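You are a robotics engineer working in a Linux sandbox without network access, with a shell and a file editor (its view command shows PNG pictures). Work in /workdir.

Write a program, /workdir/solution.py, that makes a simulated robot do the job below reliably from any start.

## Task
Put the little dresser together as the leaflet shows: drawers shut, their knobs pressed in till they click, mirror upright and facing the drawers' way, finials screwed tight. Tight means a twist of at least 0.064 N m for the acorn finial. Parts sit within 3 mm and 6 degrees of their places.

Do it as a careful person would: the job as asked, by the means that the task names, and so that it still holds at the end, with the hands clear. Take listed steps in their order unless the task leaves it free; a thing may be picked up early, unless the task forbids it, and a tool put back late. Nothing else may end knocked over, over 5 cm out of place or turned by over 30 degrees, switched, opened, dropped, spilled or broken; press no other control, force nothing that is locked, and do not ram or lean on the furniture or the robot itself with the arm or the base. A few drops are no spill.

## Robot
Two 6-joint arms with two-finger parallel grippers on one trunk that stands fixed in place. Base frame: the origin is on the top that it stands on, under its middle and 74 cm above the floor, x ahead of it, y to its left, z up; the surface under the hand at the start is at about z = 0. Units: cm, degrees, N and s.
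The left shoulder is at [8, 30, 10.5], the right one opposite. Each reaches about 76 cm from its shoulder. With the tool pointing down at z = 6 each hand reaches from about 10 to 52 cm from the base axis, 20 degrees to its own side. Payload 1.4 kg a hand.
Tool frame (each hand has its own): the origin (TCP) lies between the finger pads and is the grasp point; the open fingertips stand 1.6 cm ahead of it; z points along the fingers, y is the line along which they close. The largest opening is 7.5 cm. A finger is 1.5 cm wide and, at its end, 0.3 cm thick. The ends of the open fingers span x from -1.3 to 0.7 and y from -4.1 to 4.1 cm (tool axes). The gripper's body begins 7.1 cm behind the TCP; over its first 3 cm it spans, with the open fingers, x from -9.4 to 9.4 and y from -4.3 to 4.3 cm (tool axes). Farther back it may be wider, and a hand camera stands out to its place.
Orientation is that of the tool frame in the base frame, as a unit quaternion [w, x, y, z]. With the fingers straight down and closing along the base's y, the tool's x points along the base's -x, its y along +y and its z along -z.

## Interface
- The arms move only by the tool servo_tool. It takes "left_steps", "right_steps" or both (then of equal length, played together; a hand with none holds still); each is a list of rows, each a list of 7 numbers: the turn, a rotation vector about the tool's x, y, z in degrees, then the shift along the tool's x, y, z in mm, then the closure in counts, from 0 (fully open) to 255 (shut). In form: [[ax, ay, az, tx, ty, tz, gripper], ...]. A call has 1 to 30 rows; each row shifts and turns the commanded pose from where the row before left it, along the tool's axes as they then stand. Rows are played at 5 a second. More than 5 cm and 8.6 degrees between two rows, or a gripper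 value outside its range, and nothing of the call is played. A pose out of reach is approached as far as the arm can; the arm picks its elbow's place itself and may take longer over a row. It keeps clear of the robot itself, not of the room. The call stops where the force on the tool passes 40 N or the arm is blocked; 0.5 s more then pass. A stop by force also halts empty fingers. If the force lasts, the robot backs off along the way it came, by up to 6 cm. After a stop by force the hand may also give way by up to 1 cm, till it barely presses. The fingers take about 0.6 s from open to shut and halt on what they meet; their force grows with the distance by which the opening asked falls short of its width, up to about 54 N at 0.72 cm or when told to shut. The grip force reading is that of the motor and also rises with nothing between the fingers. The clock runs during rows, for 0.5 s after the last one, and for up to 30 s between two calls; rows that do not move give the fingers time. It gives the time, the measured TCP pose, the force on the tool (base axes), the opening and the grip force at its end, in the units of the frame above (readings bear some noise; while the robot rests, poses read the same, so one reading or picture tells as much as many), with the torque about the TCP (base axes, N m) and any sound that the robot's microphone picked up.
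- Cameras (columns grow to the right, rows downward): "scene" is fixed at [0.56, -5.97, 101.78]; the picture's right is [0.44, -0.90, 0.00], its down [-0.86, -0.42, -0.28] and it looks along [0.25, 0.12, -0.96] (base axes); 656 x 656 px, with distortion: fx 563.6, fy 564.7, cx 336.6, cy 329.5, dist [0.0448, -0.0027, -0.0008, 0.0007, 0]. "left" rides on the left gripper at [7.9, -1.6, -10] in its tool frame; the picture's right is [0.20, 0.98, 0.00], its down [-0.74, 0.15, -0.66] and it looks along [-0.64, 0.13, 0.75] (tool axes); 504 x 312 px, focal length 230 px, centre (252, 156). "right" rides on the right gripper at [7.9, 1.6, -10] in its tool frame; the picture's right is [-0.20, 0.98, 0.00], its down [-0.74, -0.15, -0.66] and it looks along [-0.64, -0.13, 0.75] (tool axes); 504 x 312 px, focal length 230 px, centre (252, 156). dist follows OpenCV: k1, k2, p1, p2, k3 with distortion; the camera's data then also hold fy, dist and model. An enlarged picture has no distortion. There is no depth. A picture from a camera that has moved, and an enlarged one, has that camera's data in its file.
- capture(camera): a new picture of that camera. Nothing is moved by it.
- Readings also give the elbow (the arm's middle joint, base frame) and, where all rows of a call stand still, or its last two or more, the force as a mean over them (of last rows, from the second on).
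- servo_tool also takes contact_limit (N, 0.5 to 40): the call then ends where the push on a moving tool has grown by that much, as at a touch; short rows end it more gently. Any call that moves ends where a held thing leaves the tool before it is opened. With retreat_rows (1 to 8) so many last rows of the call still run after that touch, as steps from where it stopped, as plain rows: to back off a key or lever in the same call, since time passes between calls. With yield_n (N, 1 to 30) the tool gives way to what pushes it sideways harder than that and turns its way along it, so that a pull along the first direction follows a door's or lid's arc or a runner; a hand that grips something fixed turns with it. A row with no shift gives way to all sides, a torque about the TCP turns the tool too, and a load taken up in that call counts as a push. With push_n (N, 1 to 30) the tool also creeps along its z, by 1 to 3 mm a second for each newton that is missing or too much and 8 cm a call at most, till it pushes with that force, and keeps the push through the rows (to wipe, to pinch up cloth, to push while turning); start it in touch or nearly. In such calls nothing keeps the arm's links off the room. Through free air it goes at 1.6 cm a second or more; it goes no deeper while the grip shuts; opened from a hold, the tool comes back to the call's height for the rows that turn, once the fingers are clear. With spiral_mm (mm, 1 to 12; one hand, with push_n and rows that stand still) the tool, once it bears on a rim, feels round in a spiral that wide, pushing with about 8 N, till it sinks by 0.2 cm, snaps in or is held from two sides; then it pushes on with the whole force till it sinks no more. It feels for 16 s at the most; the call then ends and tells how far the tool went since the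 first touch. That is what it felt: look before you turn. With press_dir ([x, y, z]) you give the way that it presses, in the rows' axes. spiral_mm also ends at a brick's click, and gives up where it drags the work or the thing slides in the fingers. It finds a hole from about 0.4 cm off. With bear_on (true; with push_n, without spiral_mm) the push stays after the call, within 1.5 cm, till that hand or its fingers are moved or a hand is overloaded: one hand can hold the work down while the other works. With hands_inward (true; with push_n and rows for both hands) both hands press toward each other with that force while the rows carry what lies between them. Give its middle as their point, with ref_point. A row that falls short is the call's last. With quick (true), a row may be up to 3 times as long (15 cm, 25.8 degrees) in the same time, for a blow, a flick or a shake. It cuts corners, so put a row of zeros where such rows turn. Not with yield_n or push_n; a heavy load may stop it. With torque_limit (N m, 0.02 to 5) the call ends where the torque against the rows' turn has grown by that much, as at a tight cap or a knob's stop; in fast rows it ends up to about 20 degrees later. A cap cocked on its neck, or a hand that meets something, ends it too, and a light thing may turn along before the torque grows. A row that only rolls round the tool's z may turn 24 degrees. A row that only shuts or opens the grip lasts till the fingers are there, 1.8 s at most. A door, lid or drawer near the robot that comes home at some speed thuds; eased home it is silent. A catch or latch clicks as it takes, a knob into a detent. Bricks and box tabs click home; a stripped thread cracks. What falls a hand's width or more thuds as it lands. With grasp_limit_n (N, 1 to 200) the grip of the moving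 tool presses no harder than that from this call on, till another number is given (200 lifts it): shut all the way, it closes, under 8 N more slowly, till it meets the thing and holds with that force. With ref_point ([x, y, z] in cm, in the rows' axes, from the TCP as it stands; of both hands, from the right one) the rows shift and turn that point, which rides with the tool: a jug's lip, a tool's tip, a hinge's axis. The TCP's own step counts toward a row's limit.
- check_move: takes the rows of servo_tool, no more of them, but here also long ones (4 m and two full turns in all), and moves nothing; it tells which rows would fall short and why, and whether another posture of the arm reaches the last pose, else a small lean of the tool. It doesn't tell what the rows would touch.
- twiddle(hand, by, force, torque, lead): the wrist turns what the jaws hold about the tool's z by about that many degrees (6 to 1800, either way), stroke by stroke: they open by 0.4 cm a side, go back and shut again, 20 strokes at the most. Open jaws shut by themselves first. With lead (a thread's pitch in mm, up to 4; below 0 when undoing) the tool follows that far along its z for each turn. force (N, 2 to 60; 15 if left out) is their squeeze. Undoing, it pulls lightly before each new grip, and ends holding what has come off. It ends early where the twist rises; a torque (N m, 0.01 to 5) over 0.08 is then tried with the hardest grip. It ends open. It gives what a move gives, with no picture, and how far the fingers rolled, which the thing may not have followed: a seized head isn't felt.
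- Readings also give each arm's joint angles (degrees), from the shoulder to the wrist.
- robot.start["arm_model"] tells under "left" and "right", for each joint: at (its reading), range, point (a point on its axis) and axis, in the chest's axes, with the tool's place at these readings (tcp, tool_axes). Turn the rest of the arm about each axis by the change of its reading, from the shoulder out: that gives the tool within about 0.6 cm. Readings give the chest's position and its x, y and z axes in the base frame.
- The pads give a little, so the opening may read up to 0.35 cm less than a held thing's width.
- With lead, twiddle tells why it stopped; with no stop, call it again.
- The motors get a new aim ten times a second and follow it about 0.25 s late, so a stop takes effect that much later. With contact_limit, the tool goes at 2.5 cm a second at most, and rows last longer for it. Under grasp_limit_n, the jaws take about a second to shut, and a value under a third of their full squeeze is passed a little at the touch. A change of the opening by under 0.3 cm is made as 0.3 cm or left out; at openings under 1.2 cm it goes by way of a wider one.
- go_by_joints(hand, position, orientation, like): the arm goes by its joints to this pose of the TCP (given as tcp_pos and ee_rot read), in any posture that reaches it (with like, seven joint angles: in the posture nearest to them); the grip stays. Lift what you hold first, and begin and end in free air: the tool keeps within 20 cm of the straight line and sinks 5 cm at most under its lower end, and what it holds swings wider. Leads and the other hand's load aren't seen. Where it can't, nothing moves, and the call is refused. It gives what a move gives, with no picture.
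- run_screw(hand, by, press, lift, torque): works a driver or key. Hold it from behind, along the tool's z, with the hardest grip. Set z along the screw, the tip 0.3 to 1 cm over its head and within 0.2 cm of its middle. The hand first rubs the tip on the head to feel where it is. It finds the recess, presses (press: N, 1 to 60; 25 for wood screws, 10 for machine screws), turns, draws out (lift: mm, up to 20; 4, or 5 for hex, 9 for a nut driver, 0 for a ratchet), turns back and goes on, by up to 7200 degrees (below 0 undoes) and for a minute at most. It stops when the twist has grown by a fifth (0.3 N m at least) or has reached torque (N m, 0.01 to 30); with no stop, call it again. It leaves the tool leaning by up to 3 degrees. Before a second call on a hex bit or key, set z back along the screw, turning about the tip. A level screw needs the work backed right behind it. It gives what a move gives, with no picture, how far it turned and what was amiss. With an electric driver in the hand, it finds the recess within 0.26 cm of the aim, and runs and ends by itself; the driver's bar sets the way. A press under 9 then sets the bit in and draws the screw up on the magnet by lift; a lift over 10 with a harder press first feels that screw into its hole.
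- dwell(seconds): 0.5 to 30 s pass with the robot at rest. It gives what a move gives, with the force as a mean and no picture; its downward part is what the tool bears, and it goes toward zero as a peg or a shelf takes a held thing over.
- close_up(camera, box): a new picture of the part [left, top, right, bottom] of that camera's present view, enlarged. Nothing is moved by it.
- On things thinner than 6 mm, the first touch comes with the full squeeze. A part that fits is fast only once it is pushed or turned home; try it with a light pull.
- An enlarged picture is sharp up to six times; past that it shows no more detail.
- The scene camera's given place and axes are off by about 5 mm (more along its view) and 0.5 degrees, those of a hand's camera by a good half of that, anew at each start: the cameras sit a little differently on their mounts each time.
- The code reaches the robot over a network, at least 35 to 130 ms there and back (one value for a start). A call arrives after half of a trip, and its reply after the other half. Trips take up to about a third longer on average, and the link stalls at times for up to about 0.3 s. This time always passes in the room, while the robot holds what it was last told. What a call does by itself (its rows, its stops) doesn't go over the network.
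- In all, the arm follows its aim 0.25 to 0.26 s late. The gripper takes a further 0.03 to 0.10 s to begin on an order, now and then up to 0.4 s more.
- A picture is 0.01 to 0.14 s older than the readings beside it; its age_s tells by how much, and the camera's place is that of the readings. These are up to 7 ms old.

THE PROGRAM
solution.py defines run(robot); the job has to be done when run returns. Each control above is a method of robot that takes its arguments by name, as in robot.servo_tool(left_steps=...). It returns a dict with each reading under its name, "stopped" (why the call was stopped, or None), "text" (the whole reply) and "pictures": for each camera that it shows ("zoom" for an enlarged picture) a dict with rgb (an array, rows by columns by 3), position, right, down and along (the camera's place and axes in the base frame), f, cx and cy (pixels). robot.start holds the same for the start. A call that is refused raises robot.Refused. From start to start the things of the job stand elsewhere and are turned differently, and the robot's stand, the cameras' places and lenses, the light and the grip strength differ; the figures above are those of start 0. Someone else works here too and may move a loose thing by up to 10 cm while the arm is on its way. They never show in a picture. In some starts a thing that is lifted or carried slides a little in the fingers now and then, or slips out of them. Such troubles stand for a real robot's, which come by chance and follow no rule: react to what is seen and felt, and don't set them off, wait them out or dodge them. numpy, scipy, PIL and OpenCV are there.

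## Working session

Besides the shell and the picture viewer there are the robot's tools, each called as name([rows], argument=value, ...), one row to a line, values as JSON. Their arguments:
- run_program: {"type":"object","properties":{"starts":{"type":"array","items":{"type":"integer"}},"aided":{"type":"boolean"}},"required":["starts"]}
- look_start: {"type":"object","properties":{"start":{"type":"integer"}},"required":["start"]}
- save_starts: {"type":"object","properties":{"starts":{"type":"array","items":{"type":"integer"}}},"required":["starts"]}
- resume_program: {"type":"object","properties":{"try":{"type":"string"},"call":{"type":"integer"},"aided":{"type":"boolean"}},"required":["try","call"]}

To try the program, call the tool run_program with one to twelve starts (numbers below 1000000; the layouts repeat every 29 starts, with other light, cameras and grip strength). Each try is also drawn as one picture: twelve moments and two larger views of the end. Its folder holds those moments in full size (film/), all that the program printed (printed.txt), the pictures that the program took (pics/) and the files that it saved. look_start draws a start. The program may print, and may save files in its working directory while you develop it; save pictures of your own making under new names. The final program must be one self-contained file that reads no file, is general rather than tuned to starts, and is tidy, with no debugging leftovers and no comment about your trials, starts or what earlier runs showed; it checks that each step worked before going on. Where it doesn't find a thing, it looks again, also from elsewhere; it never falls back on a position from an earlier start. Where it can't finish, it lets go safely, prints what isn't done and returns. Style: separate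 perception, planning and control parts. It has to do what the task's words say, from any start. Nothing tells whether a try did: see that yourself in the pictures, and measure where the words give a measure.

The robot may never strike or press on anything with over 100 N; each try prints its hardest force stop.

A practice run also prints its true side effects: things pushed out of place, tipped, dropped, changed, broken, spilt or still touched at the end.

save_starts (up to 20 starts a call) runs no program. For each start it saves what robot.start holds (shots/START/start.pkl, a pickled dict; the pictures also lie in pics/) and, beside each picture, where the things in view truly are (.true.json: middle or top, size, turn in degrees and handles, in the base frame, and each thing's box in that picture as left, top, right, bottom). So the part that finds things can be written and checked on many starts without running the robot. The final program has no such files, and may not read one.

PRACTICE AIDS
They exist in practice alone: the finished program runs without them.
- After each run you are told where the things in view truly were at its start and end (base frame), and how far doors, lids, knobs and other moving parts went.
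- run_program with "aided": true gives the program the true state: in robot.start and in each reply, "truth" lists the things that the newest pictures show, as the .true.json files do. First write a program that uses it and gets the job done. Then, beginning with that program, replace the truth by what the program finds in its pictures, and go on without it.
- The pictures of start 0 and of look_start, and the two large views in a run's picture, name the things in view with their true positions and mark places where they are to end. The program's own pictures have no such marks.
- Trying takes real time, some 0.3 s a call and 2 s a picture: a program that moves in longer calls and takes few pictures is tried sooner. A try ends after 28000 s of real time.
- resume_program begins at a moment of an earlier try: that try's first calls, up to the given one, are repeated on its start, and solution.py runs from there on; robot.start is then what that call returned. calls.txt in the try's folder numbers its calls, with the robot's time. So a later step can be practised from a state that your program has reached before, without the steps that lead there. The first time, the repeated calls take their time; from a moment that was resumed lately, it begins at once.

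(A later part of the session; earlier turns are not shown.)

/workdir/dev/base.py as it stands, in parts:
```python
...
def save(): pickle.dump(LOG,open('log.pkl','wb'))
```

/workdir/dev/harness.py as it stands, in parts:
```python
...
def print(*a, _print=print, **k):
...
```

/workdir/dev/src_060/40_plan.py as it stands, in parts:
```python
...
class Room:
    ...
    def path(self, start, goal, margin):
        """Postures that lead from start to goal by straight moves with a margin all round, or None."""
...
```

View /workdir/runs/060_start600/film.png

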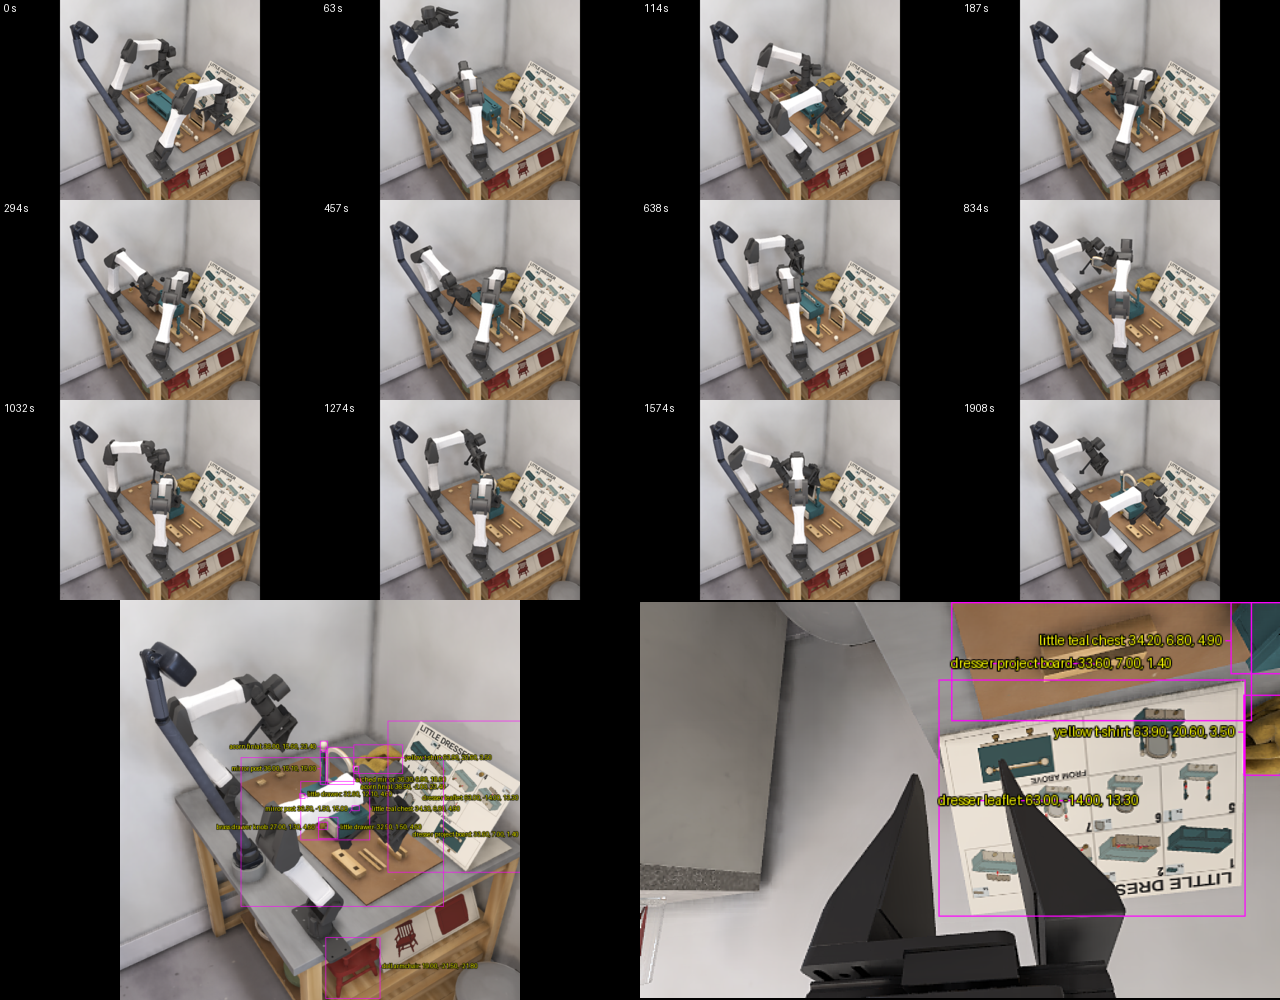

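```bash
cd /workdir; ls runs | tail -14; ls runs/060_start600; ls runs/060_start600/pics | tail -30; tail -25 runs/060_start600/calls.txt; cat runs/060_start600/printed.txt; cmp solution.py dev/final_060.py && echo same; wc solution.py
```

```text
059_start517
059_start519
060_start580
060_start582
060_start583
060_start584
060_start586
060_start589
060_start590
060_start591
060_start594
060_start596
060_start600
060_start603
calls.txt
film
film.png
pics
printed.txt
solution.py
905_zoom.json
905_zoom.png
913_zoom.json
913_zoom.png
920_zoom.json
920_zoom.png
926_zoom.json
926_zoom.png
932_zoom.json
932_zoom.png
938_zoom.json
938_zoom.png
944_zoom.json
944_zoom.png
951_zoom.json
951_zoom.png
957_zoom.json
957_zoom.png
963_zoom.json
963_zoom.png
969_zoom.json
969_zoom.png
975_zoom.json
975_zoom.png
982_zoom.json
982_zoom.png
988_zoom.json
988_zoom.png
994_zoom.json
994_zoom.png
991 1848.7 s close_up
992 1849.2 s capture
993 1851.7 s servo_tool
994 1851.8 s close_up
995 1854.7 s servo_tool
996 1856.7 s servo_tool
997 1857.7 s servo_tool
998 1864.3 s servo_tool
999 1866.8 s servo_tool
1000 1869.2 s servo_tool
1001 1870.2 s servo_tool
1002 1871.4 s servo_tool
1003 1872.6 s servo_tool
1004 1873.6 s servo_tool
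1005 1874.6 s servo_tool
1006 1876.7 s servo_tool
1007 1889.2 s dwell
1008 1893.2 s servo_tool
1009 1893.3 s capture
1010 1893.4 s close_up
1011 1894.3 s capture
1012 1894.4 s close_up
1013 1902.0 s servo_tool
1014 1902.8 s servo_tool
1015 1907.6 s servo_tool
chest: the drawer has been moved
The dresser is assembled.
same
  3333  20836 180281 solution.py
```

```bash
cd /workdir; ls runs/060_start600/pics | grep png | sort -n | tail -24; ls runs/060_start600/film; python3 - <<'E'
import glob,os,re
from PIL import Image, ImageDraw
fs=sorted(glob.glob('runs/060_start600/pics/*.png'),key=lambda f:int(os.path.basename(f).split('_')[0]))[-8:]
W=500
im=Image.new('RGB',(W*4,W*2),'white')
for i,f in enumerate(fs):
    a=Image.open(f).convert('RGB'); a.thumbnail((W,W)); im.paste(a,((i%4)*W,(i//4)*W)); ImageDraw.Draw(im).text(((i%4)*W+4,(i//4)*W+4),os.path.basename(f),fill='red')
im.save('/tmp/v600.png')
E
```

```text
982_zoom.png
988_zoom.png
994_zoom.png
1000_zoom.png
1008_zoom.png
1017_zoom.png
1025_zoom.png
1038_left.png
1040_left.png
1043_right.png
1044_zoom.png
1045_right.png
1046_zoom.png
1049_left.png
1054_left.png
1055_right.png
1056_zoom.png
1057_zoom.png
1058_left.png
1060_zoom.png
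1075_right.png
1076_zoom.png
1077_right.png
1078_zoom.png
00_0s.png
01_63s.png
02_114s.png
03_187s.png
04_294s.png
05_457s.png
06_638s.png
07_834s.png
08_1032s.png
09_1274s.png
10_1574s.png
11_1908s.png
```

View /tmp/v600.png

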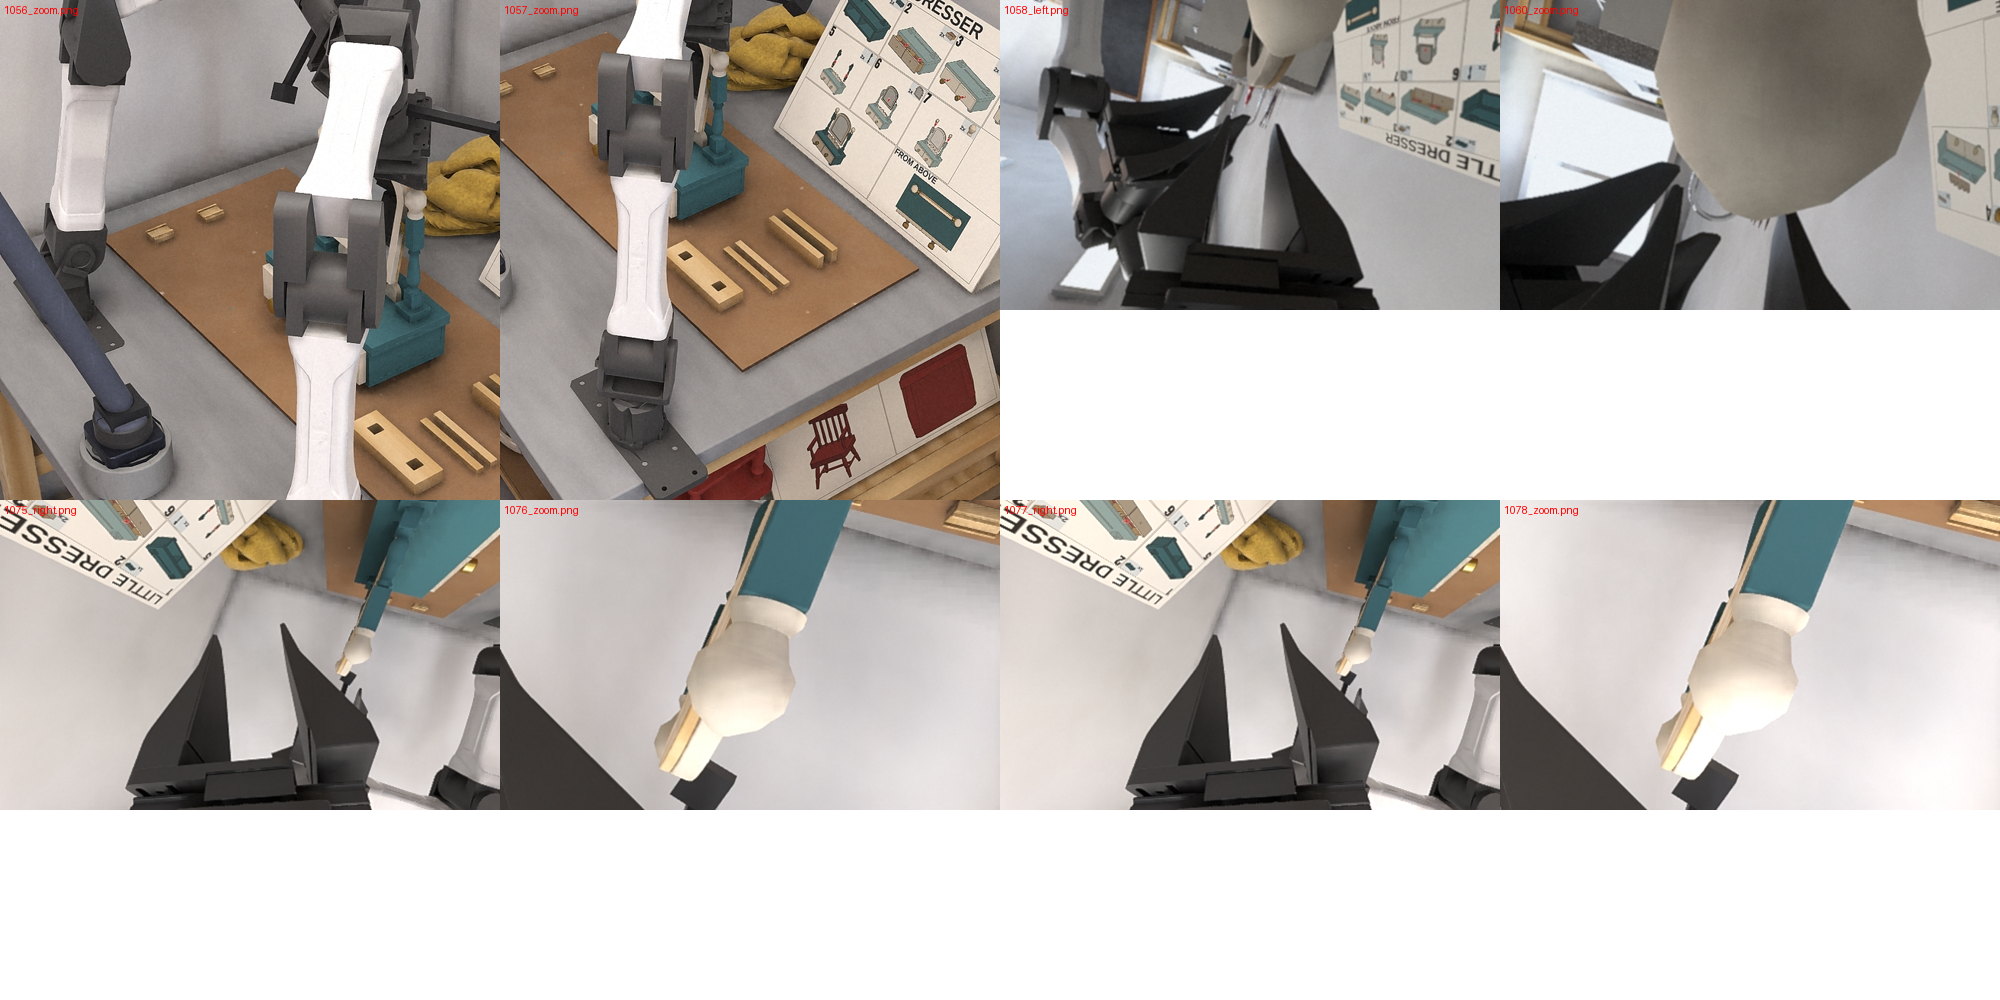

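```bash
cd /workdir; python3 - <<'E'
import glob,os,re
from PIL import Image, ImageDraw
fs=sorted(glob.glob('runs/060_start600/film/*.png'))[-4:]
ims=[Image.open(f).convert('RGB') for f in fs]
print([a.size for a in ims])
w,h=ims[0].size
im=Image.new('RGB',(w*2,h*2),'white')
for i,a in enumerate(ims):
    im.paste(a,((i%2)*w,(i//2)*h))
im.save('/tmp/f600.png')
fs=sorted(glob.glob('runs/060_start600/pics/*.png'),key=lambda f:int(os.path.basename(f).split('_')[0]))
fs=[f for f in fs if 'zoom' not in f][-40:]
W,H=252,156
im=Image.new('RGB',(W*8,H*5),'white')
for i,f in enumerate(fs):
    a=Image.open(f).convert('RGB'); a.thumbnail((W,H)); im.paste(a,((i%8)*W,(i//8)*H)); ImageDraw.Draw(im).text(((i%8)*W+4,(i//8)*H+4),os.path.basename(f),fill='red')
im.save('/tmp/g600.png')
E
```

```text
[(640, 400), (640, 400), (640, 400), (640, 400)]
```

View /tmp/f600.png

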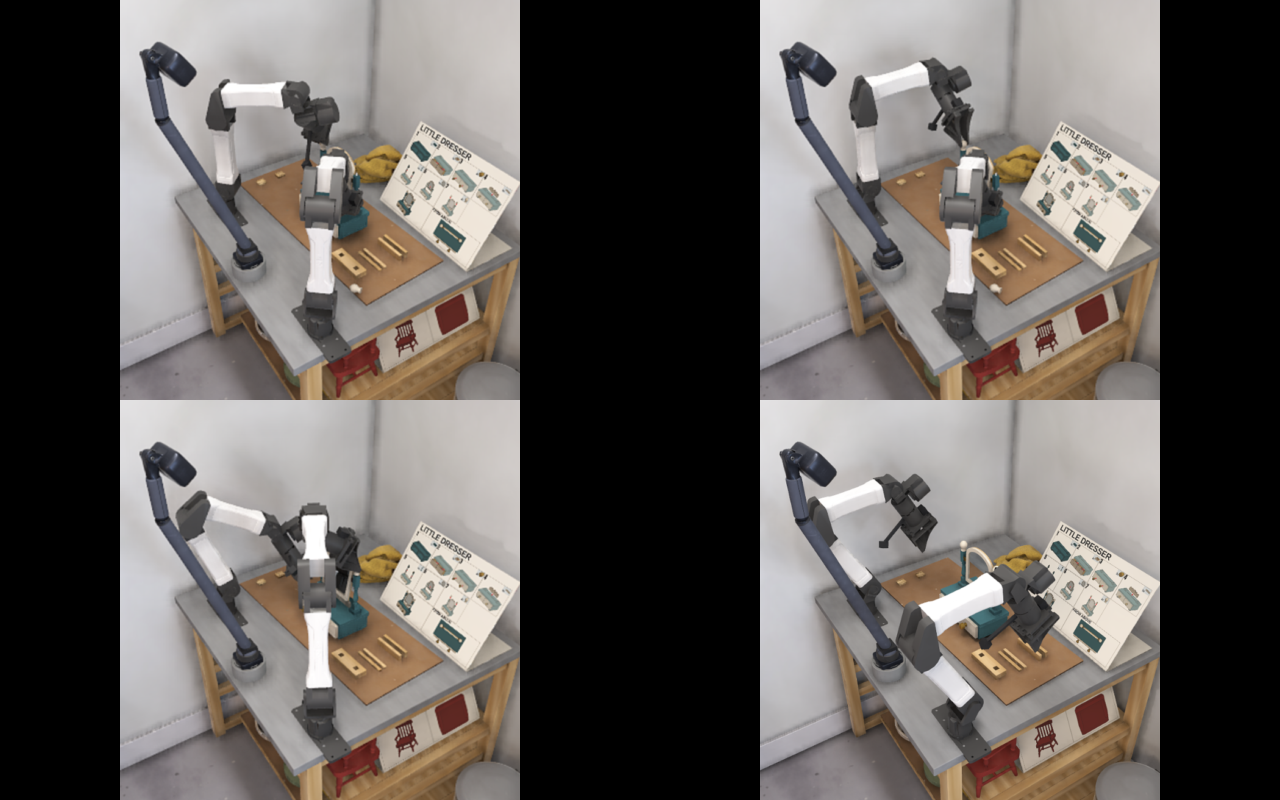

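View /tmp/g600.png

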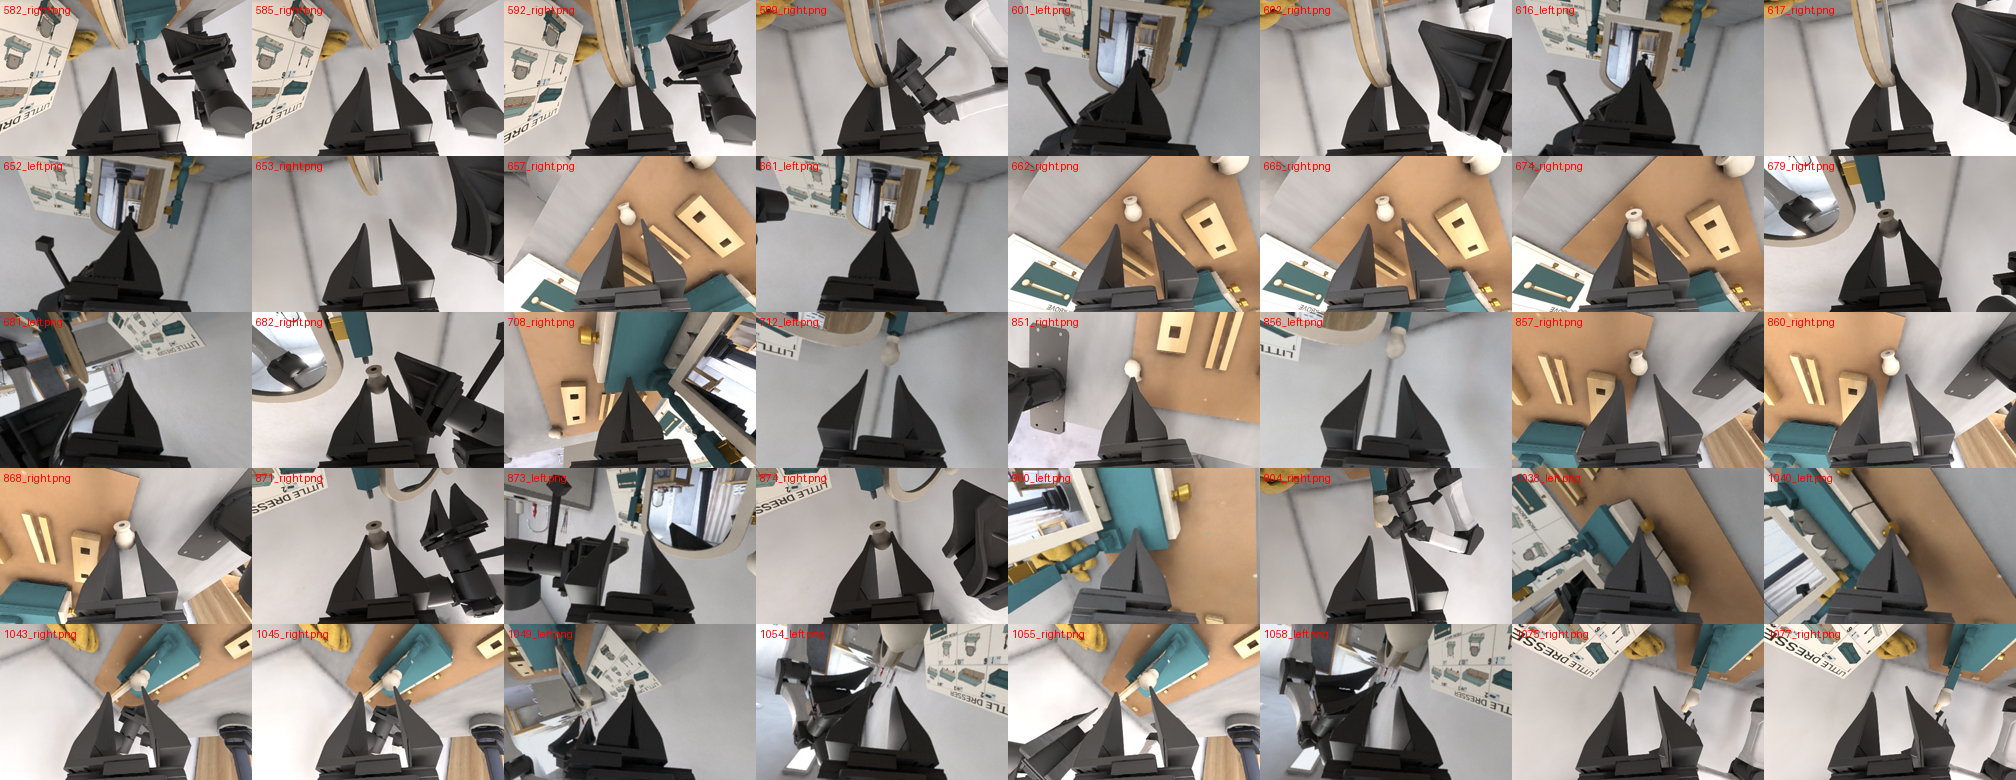

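```bash
cd /workdir; python3 - <<'E'
import glob,os,re
import numpy as np
from PIL import Image, ImageDraw
im=Image.new('RGB',(1008*2,624*2),'white')
for i,n in enumerate(['1038_left','1040_left','1045_right','900_left']):
    a=np.array(Image.open(f'runs/060_start600/pics/{n}.png').convert('RGB')).astype(float)/255
    if 'left' in n: a=a**0.65
    a=Image.fromarray((a*255).astype('uint8')).resize((1008,624),Image.LANCZOS)
    im.paste(a,((i%2)*1008,(i//2)*624))
im.save('/tmp/h600.png')
W,H=500,312
im=Image.new('RGB',(W*4,H*3),'white')
for i,d in enumerate(sorted(glob.glob('runs/060_start*'))):
    fs=sorted(glob.glob(d+'/pics/*_zoom.png'),key=lambda f:int(os.path.basename(f).split('_')[0]))
    a=Image.open(fs[-1]).convert('RGB'); a.thumbnail((W,H)); im.paste(a,((i%4)*W,(i//4)*H)); ImageDraw.Draw(im).text(((i%4)*W+4,(i//4)*H+4),d[-8:]+' '+os.path.basename(fs[-1]),fill='red')
im.save('/tmp/m060.png')
E
```

```text
(no output)
```

View /tmp/h600.png

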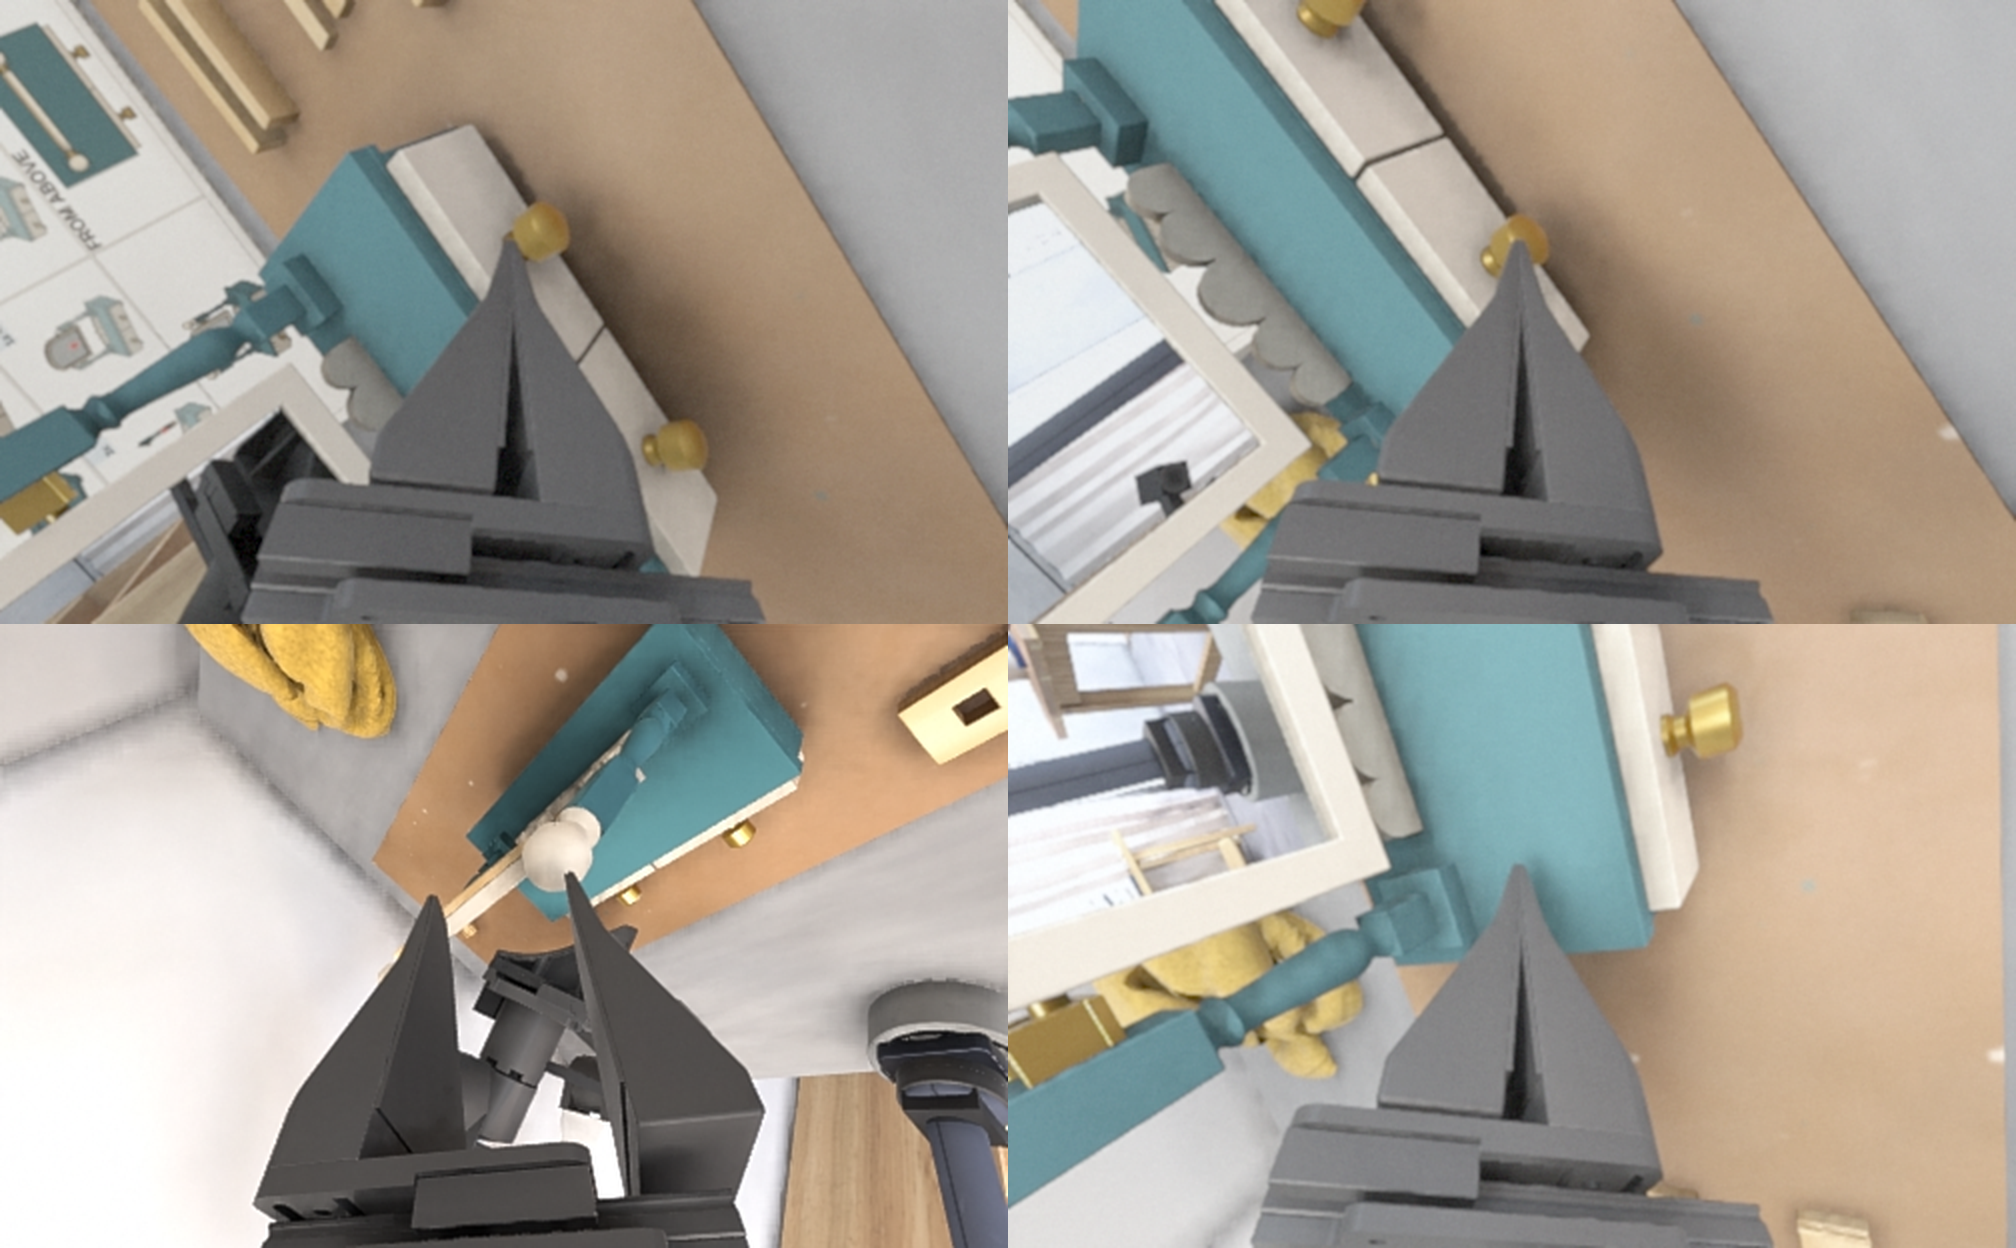

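View /tmp/m060.png

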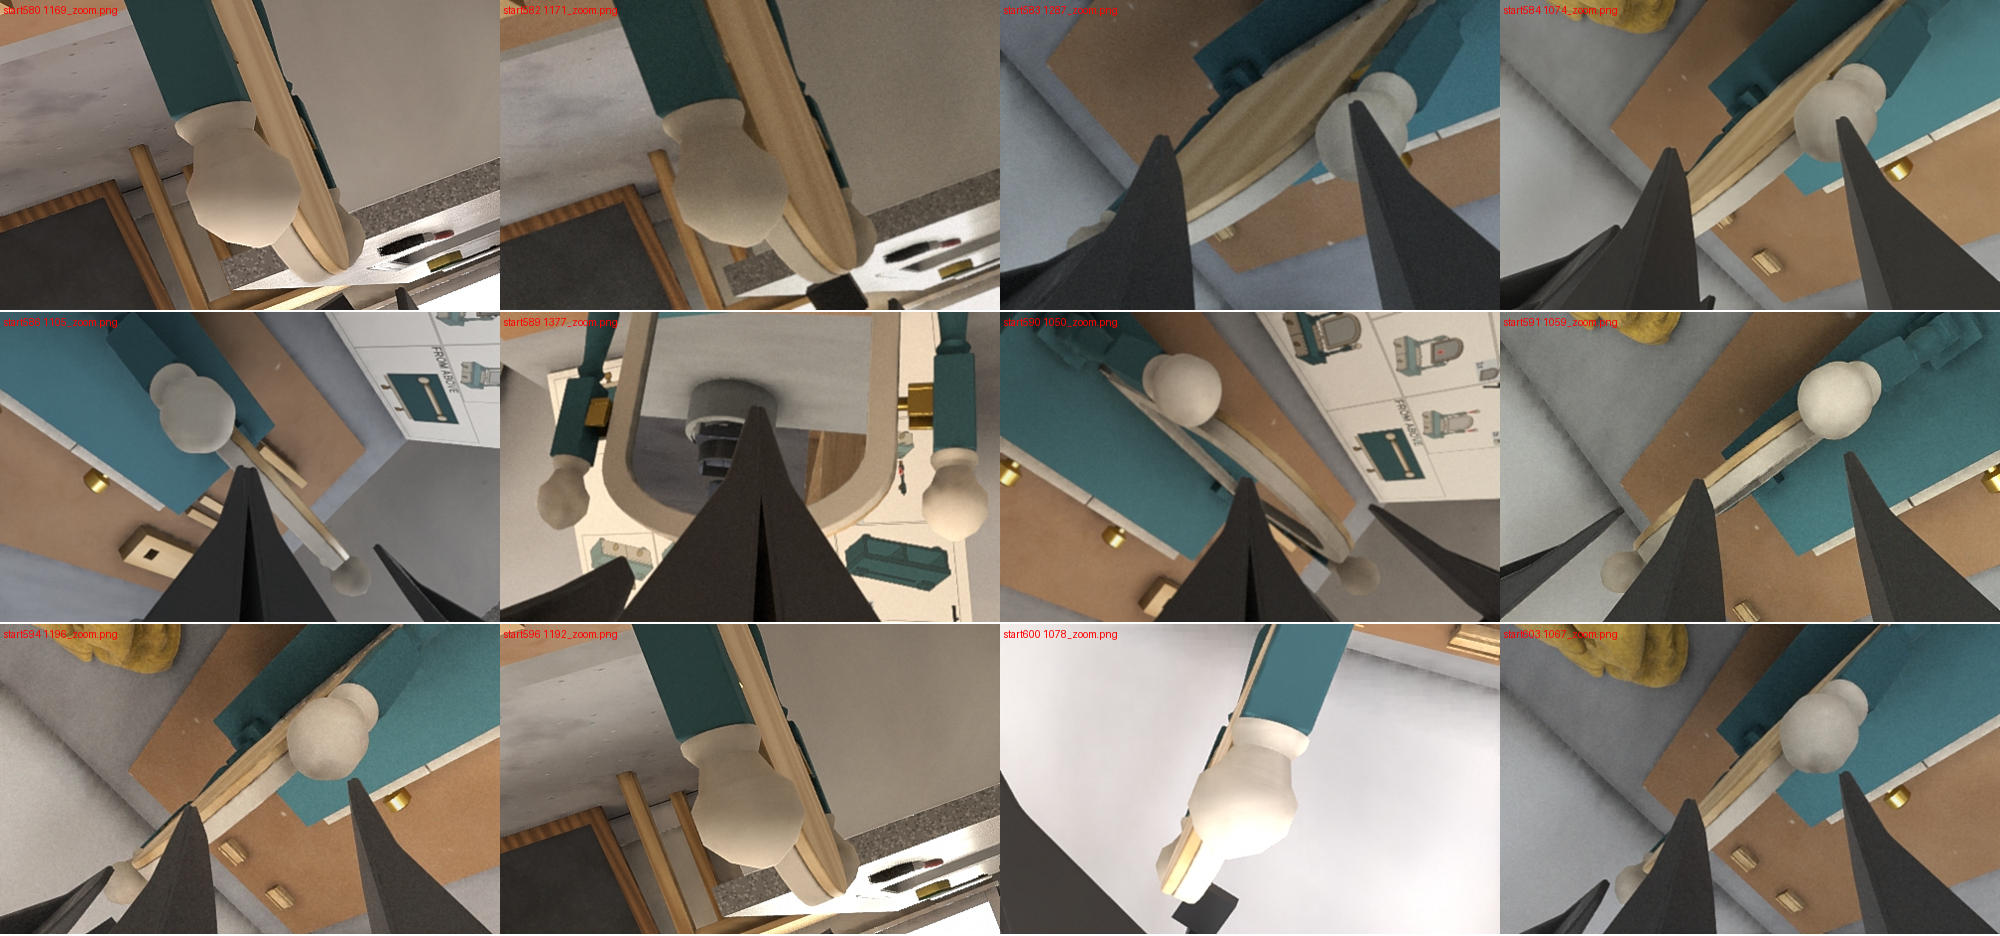

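```bash
cd /workdir; cat runs/060_start589/printed.txt; tail -40 runs/060_start589/calls.txt | tr '\n' ';'; python3 - <<'E'
import glob,os,re
from PIL import Image, ImageDraw
fs=sorted(glob.glob('runs/060_start589/pics/*.png'),key=lambda f:int(os.path.basename(f).split('_')[0]))[-16:]
W,H=500,330
im=Image.new('RGB',(W*4,H*4),'white')
for i,f in enumerate(fs):
    a=Image.open(f).convert('RGB'); a.thumbnail((W,H)); im.paste(a,((i%4)*W,(i//4)*H)); ImageDraw.Draw(im).text(((i%4)*W+4,(i//4)*H+4),os.path.basename(f),fill='red')
im.save('/tmp/v589.png')
E
```

```text
mirror: the mirror would not go into its cradles
The dresser is assembled.
1271 2102.8 s capture;1272 2106.0 s servo_tool;1273 2106.1 s capture;1274 2111.2 s servo_tool;1275 2111.3 s capture;1276 2111.4 s close_up;1277 2112.2 s capture;1278 2112.3 s close_up;1279 2119.6 s servo_tool;1280 2120.8 s servo_tool;1281 2120.9 s capture;1282 2123.1 s servo_tool;1283 2129.9 s servo_tool;1284 2130.9 s servo_tool;1285 2131.0 s capture;1286 2131.1 s capture;1287 2131.2 s close_up;1288 2131.4 s close_up;1289 2131.8 s capture;1290 2134.2 s servo_tool;1291 2134.3 s close_up;1292 2136.8 s servo_tool;1293 2138.8 s servo_tool;1294 2139.8 s servo_tool;1295 2146.4 s servo_tool;1296 2150.7 s servo_tool;1297 2152.9 s servo_tool;1298 2153.8 s servo_tool;1299 2155.5 s servo_tool;1300 2156.5 s servo_tool;1301 2157.7 s servo_tool;1302 2158.7 s servo_tool;1303 2160.9 s servo_tool;1304 2173.5 s dwell;1305 2173.7 s capture;1306 2173.8 s close_up;1307 2174.6 s capture;1308 2174.7 s close_up;1309 2178.1 s servo_tool;1310 2183.6 s servo_tool;
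```

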